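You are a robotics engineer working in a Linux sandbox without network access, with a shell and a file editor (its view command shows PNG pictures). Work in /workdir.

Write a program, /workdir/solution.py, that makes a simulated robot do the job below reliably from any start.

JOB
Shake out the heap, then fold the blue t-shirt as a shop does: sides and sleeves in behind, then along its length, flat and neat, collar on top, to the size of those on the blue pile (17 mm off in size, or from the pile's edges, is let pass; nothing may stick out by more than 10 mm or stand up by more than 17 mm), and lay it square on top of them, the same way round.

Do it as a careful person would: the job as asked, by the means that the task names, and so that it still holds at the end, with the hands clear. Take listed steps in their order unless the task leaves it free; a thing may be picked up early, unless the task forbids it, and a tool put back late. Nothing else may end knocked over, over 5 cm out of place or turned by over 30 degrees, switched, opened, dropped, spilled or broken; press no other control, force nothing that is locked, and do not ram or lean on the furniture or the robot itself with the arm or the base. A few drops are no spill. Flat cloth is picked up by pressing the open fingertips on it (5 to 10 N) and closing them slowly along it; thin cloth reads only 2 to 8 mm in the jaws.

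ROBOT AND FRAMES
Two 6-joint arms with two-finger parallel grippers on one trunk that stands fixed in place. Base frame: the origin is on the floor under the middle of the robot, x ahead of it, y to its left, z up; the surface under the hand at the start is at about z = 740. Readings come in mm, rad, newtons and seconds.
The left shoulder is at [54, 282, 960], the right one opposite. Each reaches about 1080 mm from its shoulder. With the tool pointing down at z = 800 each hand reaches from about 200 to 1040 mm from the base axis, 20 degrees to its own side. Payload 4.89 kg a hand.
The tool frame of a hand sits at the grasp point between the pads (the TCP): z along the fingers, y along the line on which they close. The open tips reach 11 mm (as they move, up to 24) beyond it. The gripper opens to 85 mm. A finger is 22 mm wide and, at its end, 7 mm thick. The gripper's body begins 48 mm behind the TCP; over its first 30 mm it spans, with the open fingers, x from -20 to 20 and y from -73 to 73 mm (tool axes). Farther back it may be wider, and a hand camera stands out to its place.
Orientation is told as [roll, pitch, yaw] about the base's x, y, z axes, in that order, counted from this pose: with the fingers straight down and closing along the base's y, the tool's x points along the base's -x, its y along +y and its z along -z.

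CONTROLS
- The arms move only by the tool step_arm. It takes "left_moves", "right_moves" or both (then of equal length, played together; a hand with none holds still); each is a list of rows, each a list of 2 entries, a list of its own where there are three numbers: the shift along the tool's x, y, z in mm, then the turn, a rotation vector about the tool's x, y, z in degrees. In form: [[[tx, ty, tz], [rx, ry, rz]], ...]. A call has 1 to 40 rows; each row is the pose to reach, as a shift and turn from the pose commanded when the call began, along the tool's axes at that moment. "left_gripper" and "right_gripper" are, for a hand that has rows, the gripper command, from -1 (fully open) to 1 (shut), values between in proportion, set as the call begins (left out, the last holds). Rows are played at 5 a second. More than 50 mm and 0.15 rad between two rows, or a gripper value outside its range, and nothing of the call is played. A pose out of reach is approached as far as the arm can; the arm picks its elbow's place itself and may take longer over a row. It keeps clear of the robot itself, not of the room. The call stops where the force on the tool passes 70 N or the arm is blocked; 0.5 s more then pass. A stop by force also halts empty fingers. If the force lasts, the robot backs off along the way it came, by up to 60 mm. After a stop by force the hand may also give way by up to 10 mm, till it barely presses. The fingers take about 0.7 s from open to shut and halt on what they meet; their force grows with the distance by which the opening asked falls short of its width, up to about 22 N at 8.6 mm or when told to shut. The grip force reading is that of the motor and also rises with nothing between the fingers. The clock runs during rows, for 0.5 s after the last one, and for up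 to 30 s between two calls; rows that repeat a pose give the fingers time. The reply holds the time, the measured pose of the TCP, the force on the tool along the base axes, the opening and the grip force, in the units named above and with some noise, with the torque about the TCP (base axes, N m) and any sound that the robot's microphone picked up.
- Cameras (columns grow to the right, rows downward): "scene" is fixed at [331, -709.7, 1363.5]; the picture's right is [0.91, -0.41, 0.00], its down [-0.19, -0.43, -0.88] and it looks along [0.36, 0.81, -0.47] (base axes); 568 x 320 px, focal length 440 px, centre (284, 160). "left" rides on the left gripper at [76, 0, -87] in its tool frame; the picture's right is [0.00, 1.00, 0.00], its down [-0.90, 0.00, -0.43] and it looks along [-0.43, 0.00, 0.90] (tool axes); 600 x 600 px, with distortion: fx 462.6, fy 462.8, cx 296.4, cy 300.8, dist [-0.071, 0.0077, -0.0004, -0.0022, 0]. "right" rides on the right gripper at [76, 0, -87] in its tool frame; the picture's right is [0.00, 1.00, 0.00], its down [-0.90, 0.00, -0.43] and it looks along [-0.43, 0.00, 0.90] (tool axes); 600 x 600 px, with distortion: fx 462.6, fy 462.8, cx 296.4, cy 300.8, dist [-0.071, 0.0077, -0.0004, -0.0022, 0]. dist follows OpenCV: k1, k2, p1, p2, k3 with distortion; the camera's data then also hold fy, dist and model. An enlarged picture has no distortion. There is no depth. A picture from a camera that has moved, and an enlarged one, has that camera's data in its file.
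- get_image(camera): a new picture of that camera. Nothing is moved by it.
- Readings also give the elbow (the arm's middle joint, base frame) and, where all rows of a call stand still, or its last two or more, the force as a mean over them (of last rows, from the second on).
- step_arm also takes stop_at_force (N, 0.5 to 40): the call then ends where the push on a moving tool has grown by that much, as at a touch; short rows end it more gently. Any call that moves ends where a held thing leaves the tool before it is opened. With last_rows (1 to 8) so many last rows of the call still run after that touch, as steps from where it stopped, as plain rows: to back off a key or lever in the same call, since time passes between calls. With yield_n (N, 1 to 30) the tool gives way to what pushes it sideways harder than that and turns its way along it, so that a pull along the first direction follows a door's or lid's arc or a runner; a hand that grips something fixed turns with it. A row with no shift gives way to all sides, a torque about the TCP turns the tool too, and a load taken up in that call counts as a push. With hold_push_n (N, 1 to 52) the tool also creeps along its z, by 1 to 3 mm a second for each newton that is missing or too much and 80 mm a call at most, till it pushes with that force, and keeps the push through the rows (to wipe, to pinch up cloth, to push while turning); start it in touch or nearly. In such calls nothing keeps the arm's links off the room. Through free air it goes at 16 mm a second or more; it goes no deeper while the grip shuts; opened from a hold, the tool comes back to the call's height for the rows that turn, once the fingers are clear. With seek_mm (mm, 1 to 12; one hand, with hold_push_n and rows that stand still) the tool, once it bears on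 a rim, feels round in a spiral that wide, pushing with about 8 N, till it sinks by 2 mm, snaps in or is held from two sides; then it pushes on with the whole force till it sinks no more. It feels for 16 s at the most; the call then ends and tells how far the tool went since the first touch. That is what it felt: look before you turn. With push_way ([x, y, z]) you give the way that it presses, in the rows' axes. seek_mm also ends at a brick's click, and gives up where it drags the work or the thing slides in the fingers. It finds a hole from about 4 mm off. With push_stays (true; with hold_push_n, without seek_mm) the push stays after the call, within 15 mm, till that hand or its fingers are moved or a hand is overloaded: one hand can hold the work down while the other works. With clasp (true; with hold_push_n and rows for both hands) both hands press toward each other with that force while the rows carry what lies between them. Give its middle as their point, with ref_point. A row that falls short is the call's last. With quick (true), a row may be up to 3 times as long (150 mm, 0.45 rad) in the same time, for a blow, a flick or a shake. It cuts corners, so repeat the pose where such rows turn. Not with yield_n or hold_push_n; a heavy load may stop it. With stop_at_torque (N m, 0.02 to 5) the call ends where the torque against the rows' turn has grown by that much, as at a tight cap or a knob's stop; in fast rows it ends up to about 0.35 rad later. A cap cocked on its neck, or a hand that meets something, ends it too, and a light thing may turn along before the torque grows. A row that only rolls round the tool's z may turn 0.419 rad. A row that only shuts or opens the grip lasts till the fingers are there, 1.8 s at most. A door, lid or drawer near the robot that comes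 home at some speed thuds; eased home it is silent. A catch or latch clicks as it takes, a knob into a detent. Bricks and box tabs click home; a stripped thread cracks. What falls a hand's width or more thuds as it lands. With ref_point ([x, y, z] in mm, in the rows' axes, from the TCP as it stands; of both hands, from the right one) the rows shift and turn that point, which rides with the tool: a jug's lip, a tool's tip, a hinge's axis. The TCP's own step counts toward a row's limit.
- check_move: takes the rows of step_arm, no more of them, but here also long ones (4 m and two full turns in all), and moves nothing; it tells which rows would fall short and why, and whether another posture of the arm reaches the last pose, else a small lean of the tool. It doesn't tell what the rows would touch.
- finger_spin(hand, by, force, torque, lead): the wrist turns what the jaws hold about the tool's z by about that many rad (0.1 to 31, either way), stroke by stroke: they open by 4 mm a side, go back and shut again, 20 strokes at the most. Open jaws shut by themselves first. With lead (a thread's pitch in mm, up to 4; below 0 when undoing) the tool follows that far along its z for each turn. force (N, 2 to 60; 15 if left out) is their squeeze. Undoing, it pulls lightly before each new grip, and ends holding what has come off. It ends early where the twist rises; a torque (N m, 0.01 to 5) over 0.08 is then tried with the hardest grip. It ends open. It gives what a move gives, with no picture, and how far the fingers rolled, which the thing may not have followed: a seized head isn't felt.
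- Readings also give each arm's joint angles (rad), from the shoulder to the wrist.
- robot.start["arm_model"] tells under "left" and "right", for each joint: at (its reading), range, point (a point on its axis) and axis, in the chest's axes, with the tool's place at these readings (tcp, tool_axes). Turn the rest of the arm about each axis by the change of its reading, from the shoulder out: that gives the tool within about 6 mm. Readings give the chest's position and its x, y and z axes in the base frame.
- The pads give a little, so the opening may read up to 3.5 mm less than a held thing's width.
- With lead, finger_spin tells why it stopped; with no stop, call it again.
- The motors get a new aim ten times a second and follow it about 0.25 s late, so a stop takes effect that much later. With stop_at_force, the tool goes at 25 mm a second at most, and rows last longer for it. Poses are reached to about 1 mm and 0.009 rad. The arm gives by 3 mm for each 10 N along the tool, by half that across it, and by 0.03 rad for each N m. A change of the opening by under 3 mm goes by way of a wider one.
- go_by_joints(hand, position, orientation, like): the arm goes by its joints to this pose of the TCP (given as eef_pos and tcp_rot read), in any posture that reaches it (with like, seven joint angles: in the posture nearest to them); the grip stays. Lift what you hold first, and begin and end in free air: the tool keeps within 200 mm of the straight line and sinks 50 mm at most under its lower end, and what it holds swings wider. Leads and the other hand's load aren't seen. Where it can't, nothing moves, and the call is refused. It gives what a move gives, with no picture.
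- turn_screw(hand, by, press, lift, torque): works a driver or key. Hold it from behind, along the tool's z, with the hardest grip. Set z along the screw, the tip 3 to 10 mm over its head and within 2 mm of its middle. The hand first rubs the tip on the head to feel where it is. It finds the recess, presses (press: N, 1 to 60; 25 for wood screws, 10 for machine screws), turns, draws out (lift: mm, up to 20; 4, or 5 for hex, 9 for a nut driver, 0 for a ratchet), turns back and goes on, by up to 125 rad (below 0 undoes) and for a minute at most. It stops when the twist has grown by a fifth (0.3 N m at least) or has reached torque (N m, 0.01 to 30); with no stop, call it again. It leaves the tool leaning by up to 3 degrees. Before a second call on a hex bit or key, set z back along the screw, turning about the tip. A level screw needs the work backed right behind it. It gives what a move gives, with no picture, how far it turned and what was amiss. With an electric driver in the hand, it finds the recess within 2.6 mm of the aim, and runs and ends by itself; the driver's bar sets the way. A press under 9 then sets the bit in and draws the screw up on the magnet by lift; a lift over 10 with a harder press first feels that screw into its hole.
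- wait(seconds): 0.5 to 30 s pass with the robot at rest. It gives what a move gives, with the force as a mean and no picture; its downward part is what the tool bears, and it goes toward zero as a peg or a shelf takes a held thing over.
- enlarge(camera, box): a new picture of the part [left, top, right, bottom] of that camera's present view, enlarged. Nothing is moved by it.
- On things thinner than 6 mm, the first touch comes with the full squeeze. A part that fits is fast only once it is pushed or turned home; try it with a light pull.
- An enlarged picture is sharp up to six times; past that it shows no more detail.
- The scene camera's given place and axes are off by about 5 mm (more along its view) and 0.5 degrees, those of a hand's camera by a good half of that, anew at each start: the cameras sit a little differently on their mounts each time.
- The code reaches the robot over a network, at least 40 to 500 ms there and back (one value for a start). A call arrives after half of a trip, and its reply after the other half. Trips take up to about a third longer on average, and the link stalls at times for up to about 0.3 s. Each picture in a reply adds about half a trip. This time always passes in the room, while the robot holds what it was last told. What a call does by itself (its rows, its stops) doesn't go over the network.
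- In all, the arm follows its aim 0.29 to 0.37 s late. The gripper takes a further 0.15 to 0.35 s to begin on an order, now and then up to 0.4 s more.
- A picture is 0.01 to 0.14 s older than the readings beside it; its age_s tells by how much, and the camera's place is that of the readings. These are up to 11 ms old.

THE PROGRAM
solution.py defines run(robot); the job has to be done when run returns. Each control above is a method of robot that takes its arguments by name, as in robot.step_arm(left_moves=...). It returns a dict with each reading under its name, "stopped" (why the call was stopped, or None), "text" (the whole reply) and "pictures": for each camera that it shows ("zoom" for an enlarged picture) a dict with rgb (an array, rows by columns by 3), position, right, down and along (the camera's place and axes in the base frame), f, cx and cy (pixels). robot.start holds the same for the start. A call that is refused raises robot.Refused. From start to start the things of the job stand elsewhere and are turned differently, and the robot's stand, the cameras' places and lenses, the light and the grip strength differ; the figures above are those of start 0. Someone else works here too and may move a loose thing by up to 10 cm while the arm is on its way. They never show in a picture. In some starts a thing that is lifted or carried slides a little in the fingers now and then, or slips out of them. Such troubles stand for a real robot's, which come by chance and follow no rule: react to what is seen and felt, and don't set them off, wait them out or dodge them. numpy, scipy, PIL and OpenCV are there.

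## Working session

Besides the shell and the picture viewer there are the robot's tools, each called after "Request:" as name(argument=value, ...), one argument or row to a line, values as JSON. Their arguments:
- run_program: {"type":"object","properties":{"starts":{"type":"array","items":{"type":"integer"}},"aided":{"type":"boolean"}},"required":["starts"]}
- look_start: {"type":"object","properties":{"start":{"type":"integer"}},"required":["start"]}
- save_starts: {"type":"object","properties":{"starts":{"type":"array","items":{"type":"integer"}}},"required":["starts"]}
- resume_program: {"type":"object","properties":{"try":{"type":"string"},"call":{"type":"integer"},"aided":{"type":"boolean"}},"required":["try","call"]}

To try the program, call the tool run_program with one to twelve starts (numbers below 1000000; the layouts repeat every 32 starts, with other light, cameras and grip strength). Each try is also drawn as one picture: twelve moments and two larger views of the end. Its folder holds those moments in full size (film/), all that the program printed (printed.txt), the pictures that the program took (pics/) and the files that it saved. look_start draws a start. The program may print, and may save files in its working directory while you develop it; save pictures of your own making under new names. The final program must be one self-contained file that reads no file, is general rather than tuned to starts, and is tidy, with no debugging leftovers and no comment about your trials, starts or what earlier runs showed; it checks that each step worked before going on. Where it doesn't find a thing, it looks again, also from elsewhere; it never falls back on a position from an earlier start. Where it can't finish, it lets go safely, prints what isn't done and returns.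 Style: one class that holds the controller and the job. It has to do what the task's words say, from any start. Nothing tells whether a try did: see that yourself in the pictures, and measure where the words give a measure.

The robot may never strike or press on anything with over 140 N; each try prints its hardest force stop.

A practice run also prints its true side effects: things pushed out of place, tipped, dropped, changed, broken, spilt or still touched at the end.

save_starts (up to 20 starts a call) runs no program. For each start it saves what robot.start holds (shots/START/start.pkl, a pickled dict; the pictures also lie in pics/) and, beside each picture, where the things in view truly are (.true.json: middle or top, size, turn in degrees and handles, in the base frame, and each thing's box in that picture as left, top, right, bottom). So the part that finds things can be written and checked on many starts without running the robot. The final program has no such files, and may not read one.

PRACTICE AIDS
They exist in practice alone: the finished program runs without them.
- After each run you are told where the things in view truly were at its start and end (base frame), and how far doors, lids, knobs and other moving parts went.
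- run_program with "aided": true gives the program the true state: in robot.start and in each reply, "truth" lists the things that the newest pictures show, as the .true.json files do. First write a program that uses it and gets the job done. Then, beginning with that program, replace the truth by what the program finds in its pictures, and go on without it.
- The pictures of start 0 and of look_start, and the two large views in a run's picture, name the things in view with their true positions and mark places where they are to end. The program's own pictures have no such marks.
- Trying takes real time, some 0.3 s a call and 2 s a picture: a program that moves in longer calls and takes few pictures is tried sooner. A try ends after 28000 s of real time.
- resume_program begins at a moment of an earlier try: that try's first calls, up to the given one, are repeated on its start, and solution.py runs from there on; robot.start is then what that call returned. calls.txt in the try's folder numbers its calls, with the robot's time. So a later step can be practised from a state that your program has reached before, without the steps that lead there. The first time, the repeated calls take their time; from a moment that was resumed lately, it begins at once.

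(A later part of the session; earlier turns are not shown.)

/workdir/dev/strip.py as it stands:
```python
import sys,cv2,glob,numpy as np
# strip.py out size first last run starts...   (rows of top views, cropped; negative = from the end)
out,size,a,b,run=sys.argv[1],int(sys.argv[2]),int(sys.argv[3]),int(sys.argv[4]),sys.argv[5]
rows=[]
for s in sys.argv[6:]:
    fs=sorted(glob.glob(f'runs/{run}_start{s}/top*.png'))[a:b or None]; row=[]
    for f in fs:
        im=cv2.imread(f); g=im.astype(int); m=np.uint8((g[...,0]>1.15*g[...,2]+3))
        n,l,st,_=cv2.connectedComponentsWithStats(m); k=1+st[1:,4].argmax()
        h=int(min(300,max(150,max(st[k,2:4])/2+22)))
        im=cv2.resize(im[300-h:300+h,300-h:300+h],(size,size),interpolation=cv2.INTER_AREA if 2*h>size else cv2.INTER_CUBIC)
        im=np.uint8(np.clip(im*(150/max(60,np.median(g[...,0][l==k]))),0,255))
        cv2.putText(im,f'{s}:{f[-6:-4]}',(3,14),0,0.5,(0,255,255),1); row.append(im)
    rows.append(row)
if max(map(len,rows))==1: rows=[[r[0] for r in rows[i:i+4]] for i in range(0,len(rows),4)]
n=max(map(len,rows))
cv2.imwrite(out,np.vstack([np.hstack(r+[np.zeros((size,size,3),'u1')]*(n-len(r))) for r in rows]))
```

Request:
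run_program(
  starts=[32,34,3,5,7,8,9,42,45,46,47,38],
  aided=true,
)

```text
start 32: the program ran to its end; ended at 331 s after 150 calls; force stops 0; side effects: none; picture: runs/018_start32/film.png
truly, at the start (base frame, mm): blue t-shirt middle [725.0, -27.0, 768.0], its own corners (two of the hem, then the upper outer ends) [[663.0, -6.0, 742.0], [687.0, -95.0, 742.0], [716.0, -124.0, 741.0], [686.0, 57.0, 741.0]], the middle of its top edge [824.0, -53.0, 742.0], 20% lying open; threaded spindle middle [394.0, 200.0, 796.0], turned 90.0 degrees; brass press cap middle [574.0, 175.0, 757.0], turned 90.0 degrees; press crank middle [484.0, 176.0, 765.0], turned -90.0 degrees; three-legged press stand middle [588.0, 325.0, 787.0], turned -90.0 degrees; steel piston middle [659.0, 180.0, 755.0], turned 90.0 degrees; wide-holed die middle [394.0, 279.0, 763.0], turned 90.0 degrees; folded blue t-shirt middle [406.0, -86.0, 771.0], turned -83.0 degrees; wooden die board middle [394.0, 325.0, 758.0], turned -90.0 degrees; red tea towel middle [809.0, -342.0, 760.0], its own corners [[735.0, -352.0, 741.0], [830.0, -455.0, 741.0], [864.0, -275.0, 767.0], [818.0, -196.0, 741.0]], 19% lying open; fine-holed die middle [394.0, 361.0, 763.0], turned 90.0 degrees; folded blue t-shirt middle [418.0, -76.0, 750.0], turned -85.0 degrees; brass thumb nut middle [474.0, 385.0, 747.0], turned 90.0 degrees; leaflet middle [833.0, 325.0, 873.0], turned -90.0 degrees
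truly, at the end (base frame, mm): blue t-shirt middle [391.0, -84.0, 796.0], its own corners (two of the hem, then the upper outer ends) [[447.0, -7.0, 789.0], [460.0, -115.0, 796.0], [435.0, -29.0, 806.0], [436.0, -97.0, 796.0]], the middle of its top edge [515.0, -90.0, 783.0], 29% lying open; tiffin fork middle [456.0, 618.0, 811.0], turned -90.0 degrees; rice dough roll middle [509.0, 480.0, 771.0], turned 90.0 degrees; star die middle [394.0, 443.0, 763.0], turned 90.0 degrees; wooden cutlery block middle [424.0, 620.0, 758.0], turned -90.0 degrees; fine-holed die middle [394.0, 361.0, 763.0], turned 90.0 degrees; small steel saucer middle [509.0, 480.0, 745.0], turned 90.0 degrees; brass thumb nut middle [474.0, 385.0, 747.0], turned 90.0 degrees; three-legged press stand middle [588.0, 325.0, 787.0], turned -90.0 degrees

start 34: the program ran to its end; ended at 307 s after 147 calls; force stops 0; side effects: none; picture: runs/018_start34/film.png
truly, at the start (base frame, mm): blue t-shirt middle [785.0, -20.0, 768.0], its own corners (two of the hem, then the upper outer ends) [[724.0, 5.0, 742.0], [743.0, -85.0, 742.0], [771.0, -115.0, 741.0], [749.0, 67.0, 741.0]], the middle of its top edge [882.0, -50.0, 742.0], 20% lying open; threaded spindle middle [444.0, 200.0, 796.0], turned 90.0 degrees; press crank middle [534.0, 176.0, 765.0], turned -90.0 degrees; brass press cap middle [624.0, 175.0, 757.0], turned 90.0 degrees; three-legged press stand middle [638.0, 325.0, 787.0], turned -90.0 degrees; wide-holed die middle [444.0, 279.0, 763.0], turned 90.0 degrees; steel piston middle [709.0, 180.0, 755.0], turned 90.0 degrees; wooden die board middle [444.0, 325.0, 758.0], turned -90.0 degrees; folded blue t-shirt middle [462.0, -110.0, 771.0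], turned -100.0 degrees; fine-holed die middle [444.0, 361.0, 763.0], turned 90.0 degrees; brass thumb nut middle [524.0, 385.0, 747.0], turned 90.0 degrees; folded blue t-shirt middle [472.0, -113.0, 750.0], turned -103.0 degrees; red tea towel middle [859.0, -341.0, 760.0], its own corners [[785.0, -351.0, 741.0], [880.0, -455.0, 741.0], [914.0, -275.0, 767.0], [868.0, -196.0, 741.0]], 19% lying open; leaflet middle [883.0, 325.0, 873.0], turned -90.0 degrees
truly, at the end (base frame, mm): blue t-shirt middle [434.0, -106.0, 796.0], its own corners (two of the hem, then the upper outer ends) [[539.0, -85.0, 788.0], [494.0, -165.0, 802.0], [457.0, -64.0, 795.0], [443.0, -145.0, 804.0]], the middle of its top edge [546.0, -144.0, 783.0], 26% lying open

start 3: the program ran to its end; ended at 330 s after 131 calls; force stops 0; side effects: none; picture: runs/018_start3/film.png
truly, at the start (base frame, mm): blue t-shirt middle [713.0, 9.0, 768.0], its own corners (two of the hem, then the upper outer ends) [[653.0, 36.0, 742.0], [668.0, -55.0, 742.0], [694.0, -86.0, 741.0], [682.0, 97.0, 741.0]], the middle of its top edge [808.0, -27.0, 742.0], 20% lying open; red tea towel middle [809.0, -292.0, 760.0], its own corners [[735.0, -302.0, 741.0], [830.0, -405.0, 741.0], [864.0, -225.0, 767.0], [818.0, -146.0, 741.0]], 19% lying open; leaflet middle [833.0, 375.0, 873.0], turned -90.0 degrees; three-legged press stand middle [588.0, 375.0, 787.0], turned -90.0 degrees; steel piston middle [659.0, 230.0, 755.0], turned 90.0 degrees; brass press cap middle [574.0, 225.0, 757.0], turned 90.0 degrees; folded blue t-shirt middle [413.0, -64.0, 771.0], turned -92.0 degrees; small steel saucer middle [509.0, 530.0, 745.0], turned 90.0 degrees; folded blue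 t-shirt middle [423.0, -63.0, 750.0], turned -95.0 degrees; yellow napkin middle [802.0, -577.0, 760.0], its own corners [[786.0, -508.0, 741.0], [845.0, -605.0, 741.0], [843.0, -666.0, 741.0], [718.0, -553.0, 741.0]], 23% lying open
truly, at the end (base frame, mm): blue t-shirt middle [393.0, -63.0, 795.0], its own corners (two of the hem, then the upper outer ends) [[503.0, -28.0, 796.0], [492.0, -121.0, 790.0], [401.0, -21.0, 798.0], [425.0, -117.0, 798.0]], the middle of its top edge [508.0, -69.0, 790.0], 26% lying open

start 5: the program ran to its end; ended at 369 s after 168 calls; force stops 0; side effects: tiffin napkin was pushed out of place; picture: runs/018_start5/film.png
truly, at the start (base frame, mm): blue t-shirt middle [705.0, 296.0, 768.0], its own corners (two of the hem, then the upper outer ends) [[640.0, 302.0, 742.0], [685.0, 222.0, 742.0], [720.0, 201.0, 741.0], [646.0, 369.0, 741.0]], the middle of its top edge [807.0, 295.0, 742.0], 20% lying open; threaded spindle middle [394.0, 550.0, 796.0], turned 90.0 degrees; three-legged press stand middle [588.0, 675.0, 787.0], turned -90.0 degrees; press crank middle [484.0, 526.0, 765.0], turned -90.0 degrees; brass press cap middle [574.0, 525.0, 757.0], turned 90.0 degrees; wide-holed die middle [394.0, 629.0, 763.0], turned 90.0 degrees; steel piston middle [659.0, 530.0, 755.0], turned 90.0 degrees; red tea towel middle [809.0, 8.0, 760.0], its own corners [[735.0, -2.0, 741.0], [830.0, -105.0, 741.0], [864.0, 75.0, 767.0], [818.0, 154.0, 741.0]], 19% lying open; folded blue t-shirt middle [424.0, 197.0, 771.0], turned -73.0 degrees; wooden die board middle [394.0, 675.0, 758.0], turned -90.0 degrees; fine-holed die middle [394.0, 711.0, 763.0], turned 90.0 degrees; folded blue t-shirt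 middle [433.0, 208.0, 750.0], turned -75.0 degrees; brass thumb nut middle [474.0, 735.0, 747.0], turned 90.0 degrees; leaflet middle [833.0, 675.0, 873.0], turned -90.0 degrees; rice dough roll middle [509.0, 830.0, 771.0], turned 90.0 degrees; star die middle [394.0, 793.0, 763.0], turned 90.0 degrees
truly, at the end (base frame, mm): blue t-shirt middle [408.0, 192.0, 793.0], its own corners (two of the hem, then the upper outer ends) [[450.0, 319.0, 760.0], [476.0, 213.0, 795.0], [449.0, 243.0, 802.0], [453.0, 206.0, 793.0]], the middle of its top edge [530.0, 219.0, 783.0], 32% lying open; press crank middle [484.0, 526.0, 765.0], turned -90.0 degrees; white sock middle [432.0, -581.0, 748.0], its own corners (two of the hem, then the upper outer ends) [[345.0, -679.0, 751.0], [481.0, -616.0, 749.0], [491.0, -457.0, 750.0], [440.0, -457.0, 751.0]], the middle of its top edge [417.0, -592.0, 748.0], 100% lying open; cream laundry tray middle [479.0, -572.0, 757.0], turned -90.0 degrees; white sock middle [557.0, -581.0, 748.0], its own corners (two of the hem, then the upper outer ends) [[470.0, -678.0, 751.0], [607.0, -615.0, 749.0], [616.0, -457.0, 749.0], [565.0, -457.0, 751.0]], the middle of its top edge [543.0, -592.0, 748.0], 100% lying open

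start 7: the program ran to its end; ended at 292 s after 111 calls; force stops 0; side effects: tiffin napkin was pushed out of place; picture: runs/018_start7/film.png
truly, at the start (base frame, mm): blue t-shirt middle [678.0, 44.0, 768.0], its own corners (two of the hem, then the upper outer ends) [[615.0, 62.0, 742.0], [644.0, -25.0, 742.0], [674.0, -52.0, 741.0], [634.0, 126.0, 741.0]], the middle of its top edge [778.0, 24.0, 742.0], 20% lying open; steel piston middle [609.0, 280.0, 755.0], turned 90.0 degrees; leaflet middle [783.0, 425.0, 873.0], turned -90.0 degrees; red tea towel middle [759.0, -242.0, 760.0], its own corners [[685.0, -252.0, 741.0], [780.0, -355.0, 741.0], [814.0, -175.0, 767.0], [768.0, -96.0, 741.0]], 19% lying open; brass press cap middle [524.0, 275.0, 757.0], turned 90.0 degrees; three-legged press stand middle [538.0, 425.0, 787.0], turned -90.0 degrees; press crank middle [434.0, 276.0, 765.0], turned -90.0 degrees; threaded spindle middle [344.0, 300.0, 796.0], turned 90.0 degrees; yellow napkin middle [752.0, -527.0, 760.0], its own corners [[736.0, -458.0, 741.0], [795.0, -555.0, 741.0], [793.0, -616.0, 741.0], [668.0, -503.0, 741.0]], 23% lying open; wide-holed die middle [344.0, 379.0, 763.0], turned 90.0 degrees; brass thumb nut middle [424.0, 485.0, 747.0], turned 90.0 degrees
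truly, at the end (base frame, mm): blue t-shirt middle [459.0, -365.0, 748.0], its own corners (two of the hem, then the upper outer ends) [[682.0, -211.0, 749.0], [664.0, -509.0, 742.0], [352.0, -484.0, 757.0], [363.0, -150.0, 741.0]], the middle of its top edge [264.0, -379.0, 742.0], 88% lying open; red tea towel middle [759.0, -242.0, 760.0], its own corners [[685.0, -253.0, 741.0], [780.0, -355.0, 741.0], [814.0, -175.0, 767.0], [768.0, -96.0, 741.0]], 19% lying open; folded blue t-shirt middle [377.0, -8.0, 771.0], turned -80.0 degrees; folded blue t-shirt middle [388.0, 4.0, 750.0], turned -83.0 degrees

start 8: the program ran to its end; ended at 336 s after 147 calls; force stops 0; side effects: none; picture: runs/018_start8/film.png
truly, at the start (base frame, mm): blue t-shirt middle [740.0, 27.0, 768.0], its own corners (two of the hem, then the upper outer ends) [[677.0, 45.0, 742.0], [706.0, -42.0, 742.0], [736.0, -69.0, 741.0], [696.0, 109.0, 741.0]], the middle of its top edge [840.0, 7.0, 742.0], 20% lying open; threaded spindle middle [444.0, 250.0, 796.0], turned 90.0 degrees; press crank middle [534.0, 226.0, 765.0], turned -90.0 degrees; brass press cap middle [624.0, 225.0, 757.0], turned 90.0 degrees; three-legged press stand middle [638.0, 375.0, 787.0], turned -90.0 degrees; wide-holed die middle [444.0, 329.0, 763.0], turned 90.0 degrees; steel piston middle [709.0, 230.0, 755.0], turned 90.0 degrees; wooden die board middle [444.0, 375.0, 758.0], turned -90.0 degrees; fine-holed die middle [444.0, 411.0, 763.0], turned 90.0 degrees; brass thumb nut middle [524.0, 435.0, 747.0], turned 90.0 degrees; folded blue t-shirt middle [467.0, -58.0, 771.0], turned -97.0 degrees; star die middle [444.0, 493.0, 763.0], turned 90.0 degrees; rice dough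 roll middle [559.0, 530.0, 771.0], turned 90.0 degrees; folded blue t-shirt middle [477.0, -62.0, 750.0], turned -100.0 degrees; leaflet middle [883.0, 375.0, 873.0], turned -90.0 degrees; small steel saucer middle [559.0, 530.0, 745.0], turned 90.0 degrees
truly, at the end (base frame, mm): blue t-shirt middle [444.0, -56.0, 797.0], its own corners (two of the hem, then the upper outer ends) [[525.0, -23.0, 799.0], [505.0, -97.0, 794.0], [463.0, -19.0, 812.0], [458.0, -113.0, 802.0]], the middle of its top edge [563.0, -71.0, 783.0], 26% lying open; tiffin fork middle [506.0, 668.0, 811.0], turned -90.0 degrees; star die middle [444.0, 493.0, 763.0], turned 90.0 degrees; fine-holed die middle [444.0, 411.0, 763.0], turned 90.0 degrees; rice dough roll middle [559.0, 530.0, 771.0], turned 90.0 degrees; brass thumb nut middle [524.0, 435.0, 747.0], turned 90.0 degrees; wide-holed die middle [444.0, 329.0, 763.0], turned 90.0 degrees; wooden die board middle [444.0, 375.0, 758.0], turned -90.0 degrees; small steel saucer middle [559.0, 530.0, 745.0], turned 90.0 degrees; threaded spindle middle [444.0, 250.0, 796.0], turned 90.0 degrees; wooden cutlery block middle [474.0, 670.0, 758.0], turned -90.0 degrees; three-legged press stand middle [638.0, 375.0, 787.0], turned -90.0 degrees

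start 9: the program ran to its end; ended at 313 s after 147 calls; force stops 0; side effects: none; picture: runs/018_start9/film.png
truly, at the start (base frame, mm): blue t-shirt middle [711.0, 397.0, 768.0], its own corners (two of the hem, then the upper outer ends) [[652.0, 425.0, 742.0], [665.0, 334.0, 742.0], [690.0, 302.0, 741.0], [682.0, 485.0, 741.0]], the middle of its top edge [806.0, 360.0, 742.0], 20% lying open; threaded spindle middle [394.0, 650.0, 796.0], turned 90.0 degrees; press crank middle [484.0, 626.0, 765.0], turned -90.0 degrees; brass press cap middle [574.0, 625.0, 757.0], turned 90.0 degrees; steel piston middle [659.0, 630.0, 755.0], turned 90.0 degrees; three-legged press stand middle [588.0, 775.0, 787.0], turned -90.0 degrees; wide-holed die middle [394.0, 729.0, 763.0], turned 90.0 degrees; folded blue t-shirt middle [419.0, 328.0, 771.0], turned -80.0 degrees; folded blue t-shirt middle [430.0, 340.0, 750.0], turned -83.0 degrees; wooden die board middle [394.0, 775.0, 758.0], turned -90.0 degrees; red tea towel middle [809.0, 108.0, 760.0], its own corners [[735.0, 98.0, 741.0], [830.0, -5.0, 741.0], [864.0, 175.0, 767.0], [818.0, 254.0, 741.0]], 19% lying open; leaflet middle [833.0, 775.0, 873.0], turned -90.0 degrees; yellow napkin middle [802.0, -177.0, 760.0], its own corners [[786.0, -108.0, 741.0], [845.0, -205.0, 741.0], [843.0, -266.0, 741.0], [718.0, -153.0, 741.0]], 23% lying open
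truly, at the end (base frame, mm): blue t-shirt middle [399.0, 331.0, 795.0], its own corners (two of the hem, then the upper outer ends) [[445.0, 415.0, 794.0], [496.0, 302.0, 792.0], [436.0, 399.0, 803.0], [437.0, 335.0, 787.0]], the middle of its top edge [522.0, 332.0, 783.0], 28% lying open; threaded spindle middle [394.0, 650.0, 796.0], turned 90.0 degrees; white sock middle [432.0, -481.0, 748.0], its own corners (two of the hem, then the upper outer ends) [[345.0, -579.0, 751.0], [481.0, -516.0, 749.0], [491.0, -357.0, 750.0], [440.0, -357.0, 751.0]], the middle of its top edge [417.0, -492.0, 748.0], 100% lying open; cream laundry tray middle [479.0, -472.0, 757.0], turned -90.0 degrees; press crank middle [484.0, 626.0, 765.0], turned -90.0 degrees; folded blue t-shirt middle [418.0, 328.0, 771.0], turned -80.0 degrees; white sock middle [557.0, -481.0, 748.0], its own corners (two of the hem, then the upper outer ends) [[470.0, -578.0, 751.0], [607.0, -515.0, 749.0], [616.0, -357.0, 749.0], [565.0, -357.0, 751.0]], the middle of its top edge [543.0, -492.0, 748.0], 100% lying open; folded blue t-shirt middle [430.0, 340.0, 750.0], turned -83.0 degrees

start 42: the program ran to its end; ended at 338 s after 165 calls; force stops 0; side effects: none; picture: runs/018_start42/film.png
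truly, at the start (base frame, mm): blue t-shirt middle [668.0, 106.0, 768.0], its own corners (two of the hem, then the upper outer ends) [[603.0, 114.0, 742.0], [644.0, 32.0, 742.0], [678.0, 10.0, 741.0], [612.0, 180.0, 741.0]], the middle of its top edge [769.0, 101.0, 742.0], 20% lying open; red tea towel middle [759.0, -192.0, 760.0], its own corners [[685.0, -202.0, 741.0], [780.0, -305.0, 741.0], [814.0, -125.0, 767.0], [768.0, -46.0, 741.0]], 19% lying open; leaflet middle [783.0, 475.0, 873.0], turned -90.0 degrees; three-legged press stand middle [538.0, 475.0, 787.0], turned -90.0 degrees; steel piston middle [609.0, 330.0, 755.0], turned 90.0 degrees; brass press cap middle [524.0, 325.0, 757.0], turned 90.0 degrees; folded blue t-shirt middle [370.0, 79.0, 771.0], turned -87.0 degrees; folded blue t-shirt middle [382.0, 85.0, 750.0], turned -89.0 degrees; wide-holed die middle [344.0, 429.0, 763.0], turned 90.0 degrees; yellow napkin middle [752.0, -477.0, 760.0], its own corners [[736.0, -408.0, 741.0], [795.0, -505.0, 741.0], [793.0, -566.0, 741.0], [668.0, -453.0, 741.0]], 23% lying open
truly, at the end (base frame, mm): blue t-shirt middle [353.0, 77.0, 795.0], its own corners (two of the hem, then the upper outer ends) [[447.0, 113.0, 785.0], [430.0, 37.0, 788.0], [383.0, 128.0, 803.0], [391.0, 41.0, 794.0]], the middle of its top edge [472.0, 91.0, 783.0], 27% lying open; threaded spindle middle [344.0, 350.0, 796.0], turned 90.0 degrees; fine-holed die middle [344.0, 511.0, 763.0], turned 90.0 degrees; wide-holed die middle [344.0, 429.0, 763.0], turned 90.0 degrees; wooden die board middle [344.0, 475.0, 758.0], turned -90.0 degrees; press crank middle [434.0, 326.0, 765.0], turned -90.0 degrees

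start 45: the program ran to its end; ended at 319 s after 140 calls; force stops 0; side effects: none; picture: runs/018_start45/film.png
truly, at the start (base frame, mm): blue t-shirt middle [687.0, -16.0, 768.0], its own corners (two of the hem, then the upper outer ends) [[623.0, -2.0, 742.0], [656.0, -88.0, 742.0], [688.0, -113.0, 741.0], [638.0, 63.0, 741.0]], the middle of its top edge [788.0, -31.0, 742.0], 21% lying open; red tea towel middle [759.0, -292.0, 760.0], its own corners [[685.0, -302.0, 741.0], [780.0, -405.0, 741.0], [814.0, -225.0, 767.0], [768.0, -146.0, 741.0]], 19% lying open; brass press cap middle [524.0, 225.0, 757.0], turned 90.0 degrees; press crank middle [434.0, 226.0, 765.0], turned -90.0 degrees; steel piston middle [609.0, 230.0, 755.0], turned 90.0 degrees; threaded spindle middle [344.0, 250.0, 796.0], turned 90.0 degrees; three-legged press stand middle [538.0, 375.0, 787.0], turned -90.0 degrees; yellow napkin middle [752.0, -577.0, 760.0], its own corners [[736.0, -508.0, 741.0], [795.0, -605.0, 741.0], [793.0, -666.0, 741.0], [668.0, -553.0, 741.0]], 23% lying open; folded blue t-shirt middle [378.0, -34.0, 771.0], turned -91.0 degrees; wide-holed die middle [344.0, 329.0, 763.0], turned 90.0 degrees; leaflet middle [783.0, 375.0, 873.0], turned -90.0 degrees; folded blue t-shirt middle [388.0, -32.0, 750.0], turned -93.0 degrees; wooden die board middle [344.0, 375.0, 758.0], turned -90.0 degrees; brass thumb nut middle [424.0, 435.0, 747.0], turned 90.0 degrees
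truly, at the end (base frame, mm): blue t-shirt middle [350.0, -34.0, 795.0], its own corners (two of the hem, then the upper outer ends) [[451.0, 29.0, 793.0], [421.0, -74.0, 802.0], [365.0, 12.0, 799.0], [367.0, -79.0, 796.0]], the middle of its top edge [467.0, -41.0, 783.0], 28% lying open; tiffin fork middle [406.0, 668.0, 811.0], turned -90.0 degrees; rice dough roll middle [459.0, 530.0, 771.0], turned 90.0 degrees; three-legged press stand middle [538.0, 375.0, 787.0], turned -90.0 degrees; star die middle [344.0, 493.0, 763.0], turned 90.0 degrees; fine-holed die middle [344.0, 411.0, 763.0], turned 90.0 degrees; brass thumb nut middle [424.0, 435.0, 747.0], turned 90.0 degrees; small steel saucer middle [459.0, 530.0, 745.0], turned 90.0 degrees; wide-holed die middle [344.0, 329.0, 763.0], turned 90.0 degrees; wooden cutlery block middle [374.0, 670.0, 758.0], turned -90.0 degrees; wooden die board middle [344.0, 375.0, 758.0], turned -90.0 degrees; threaded spindle middle [344.0, 250.0, 796.0], turned 90.0 degrees

start 46: the program ran to its end; ended at 357 s after 166 calls; force stops 0; side effects: none; picture: runs/018_start46/film.png
truly, at the start (base frame, mm): blue t-shirt middle [755.0, 112.0, 768.0], its own corners (two of the hem, then the upper outer ends) [[693.0, 132.0, 742.0], [718.0, 44.0, 742.0], [748.0, 16.0, 741.0], [714.0, 196.0, 741.0]], the middle of its top edge [854.0, 89.0, 742.0], 21% lying open; threaded spindle middle [444.0, 350.0, 796.0], turned 90.0 degrees; press crank middle [534.0, 326.0, 765.0], turned -90.0 degrees; brass press cap middle [624.0, 325.0, 757.0], turned 90.0 degrees; three-legged press stand middle [638.0, 475.0, 787.0], turned -90.0 degrees; wide-holed die middle [444.0, 429.0, 763.0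], turned 90.0 degrees; steel piston middle [709.0, 330.0, 755.0], turned 90.0 degrees; folded blue t-shirt middle [474.0, 84.0, 771.0], turned -104.0 degrees; folded blue t-shirt middle [484.0, 84.0, 750.0], turned -107.0 degrees; wooden die board middle [444.0, 475.0, 758.0], turned -90.0 degrees; fine-holed die middle [444.0, 511.0, 763.0], turned 90.0 degrees; brass thumb nut middle [524.0, 535.0, 747.0], turned 90.0 degrees; red tea towel middle [859.0, -192.0, 760.0], its own corners [[785.0, -202.0, 741.0], [880.0, -305.0, 741.0], [914.0, -125.0, 767.0], [868.0, -46.0, 741.0]], 19% lying open
truly, at the end (base frame, mm): blue t-shirt middle [463.0, 89.0, 794.0], its own corners (two of the hem, then the upper outer ends) [[560.0, 134.0, 792.0], [529.0, 32.0, 793.0], [511.0, 114.0, 794.0], [495.0, 60.0, 790.0]], the middle of its top edge [578.0, 50.0, 783.0], 29% lying open; threaded spindle middle [444.0, 350.0, 796.0], turned 90.0 degrees; fine-holed die middle [444.0, 511.0, 763.0], turned 90.0 degrees; wide-holed die middle [444.0, 429.0, 763.0], turned 90.0 degrees; star die middle [444.0, 593.0, 763.0], turned 90.0 degrees; wooden die board middle [444.0, 475.0, 758.0], turned -90.0 degrees; brass thumb nut middle [524.0, 535.0, 747.0], turned 90.0 degrees; three-legged press stand middle [638.0, 475.0, 787.0], turned -90.0 degrees; rice dough roll middle [559.0, 630.0, 771.0], turned 90.0 degrees; tiffin fork middle [506.0, 768.0, 811.0], turned -90.0 degrees

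start 47: the program ran to its end; ended at 379 s after 152 calls; force stops 0; side effects: none; picture: runs/018_start47/film.png
truly, at the start (base frame, mm): blue t-shirt middle [733.0, 114.0, 768.0], its own corners (two of the hem, then the upper outer ends) [[669.0, 129.0, 742.0], [701.0, 43.0, 742.0], [732.0, 17.0, 741.0], [686.0, 194.0, 741.0]], the middle of its top edge [833.0, 97.0, 742.0], 20% lying open; brass press cap middle [574.0, 325.0, 757.0], turned 90.0 degrees; steel piston middle [659.0, 330.0, 755.0], turned 90.0 degrees; three-legged press stand middle [588.0, 475.0, 787.0], turned -90.0 degrees; folded blue t-shirt middle [436.0, -43.0, 771.0], turned -89.0 degrees; press crank middle [484.0, 326.0, 765.0], turned -90.0 degrees; threaded spindle middle [394.0, 350.0, 796.0], turned 90.0 degrees; leaflet middle [833.0, 475.0, 873.0], turned -90.0 degrees; folded blue t-shirt middle [446.0, -39.0, 750.0], turned -92.0 degrees; red tea towel middle [809.0, -192.0, 760.0], its own corners [[735.0, -202.0, 741.0], [830.0, -305.0, 741.0], [864.0, -125.0, 767.0], [818.0, -46.0, 741.0]], 19% lying open; brass thumb nut middle [474.0, 535.0, 747.0], turned 90.0 degrees
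truly, at the end (base frame, mm): blue t-shirt middle [418.0, -40.0, 795.0], its own corners (two of the hem, then the upper outer ends) [[504.0, -14.0, 800.0], [494.0, -62.0, 798.0], [445.0, 19.0, 795.0], [451.0, -84.0, 796.0]], the middle of its top edge [533.0, -31.0, 785.0], 26% lying open; threaded spindle middle [394.0, 350.0, 796.0], turned 90.0 degrees; press crank middle [484.0, 326.0, 765.0], turned -90.0 degrees

start 38: the program ran to its end; ended at 385 s after 168 calls; force stops 0; side effects: none; picture: runs/018_start38/film.png
truly, at the start (base frame, mm): blue t-shirt middle [707.0, 97.0, 768.0], its own corners (two of the hem, then the upper outer ends) [[644.0, 115.0, 742.0], [673.0, 28.0, 742.0], [704.0, 1.0, 741.0], [663.0, 179.0, 741.0]], the middle of its top edge [807.0, 77.0, 742.0], 20% lying open; leaflet middle [783.0, 475.0, 873.0], turned -90.0 degrees; three-legged press stand middle [538.0, 475.0, 787.0], turned -90.0 degrees; steel piston middle [609.0, 330.0, 755.0], turned 90.0 degrees; red tea towel middle [759.0, -192.0, 760.0], its own corners [[685.0, -202.0, 741.0], [780.0, -305.0, 741.0], [814.0, -125.0, 767.0], [768.0, -46.0, 741.0]], 19% lying open; brass press cap middle [524.0, 325.0, 757.0], turned 90.0 degrees; folded blue t-shirt middle [363.0, 32.0, 771.0], turned -89.0 degrees; folded blue t-shirt middle [373.0, 36.0, 750.0], turned -92.0 degrees; yellow napkin middle [752.0, -477.0, 760.0], its own corners [[736.0, -408.0, 741.0], [795.0, -505.0, 741.0], [793.0, -566.0, 741.0], [668.0, -453.0, 741.0]], 23% lying open
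truly, at the end (base frame, mm): blue t-shirt middle [337.0, 31.0, 796.0], its own corners (two of the hem, then the upper outer ends) [[412.0, 85.0, 783.0], [398.0, -3.0, 791.0], [384.0, 75.0, 804.0], [391.0, 5.0, 793.0]], the middle of its top edge [469.0, 10.0, 783.0], 29% lying open
```

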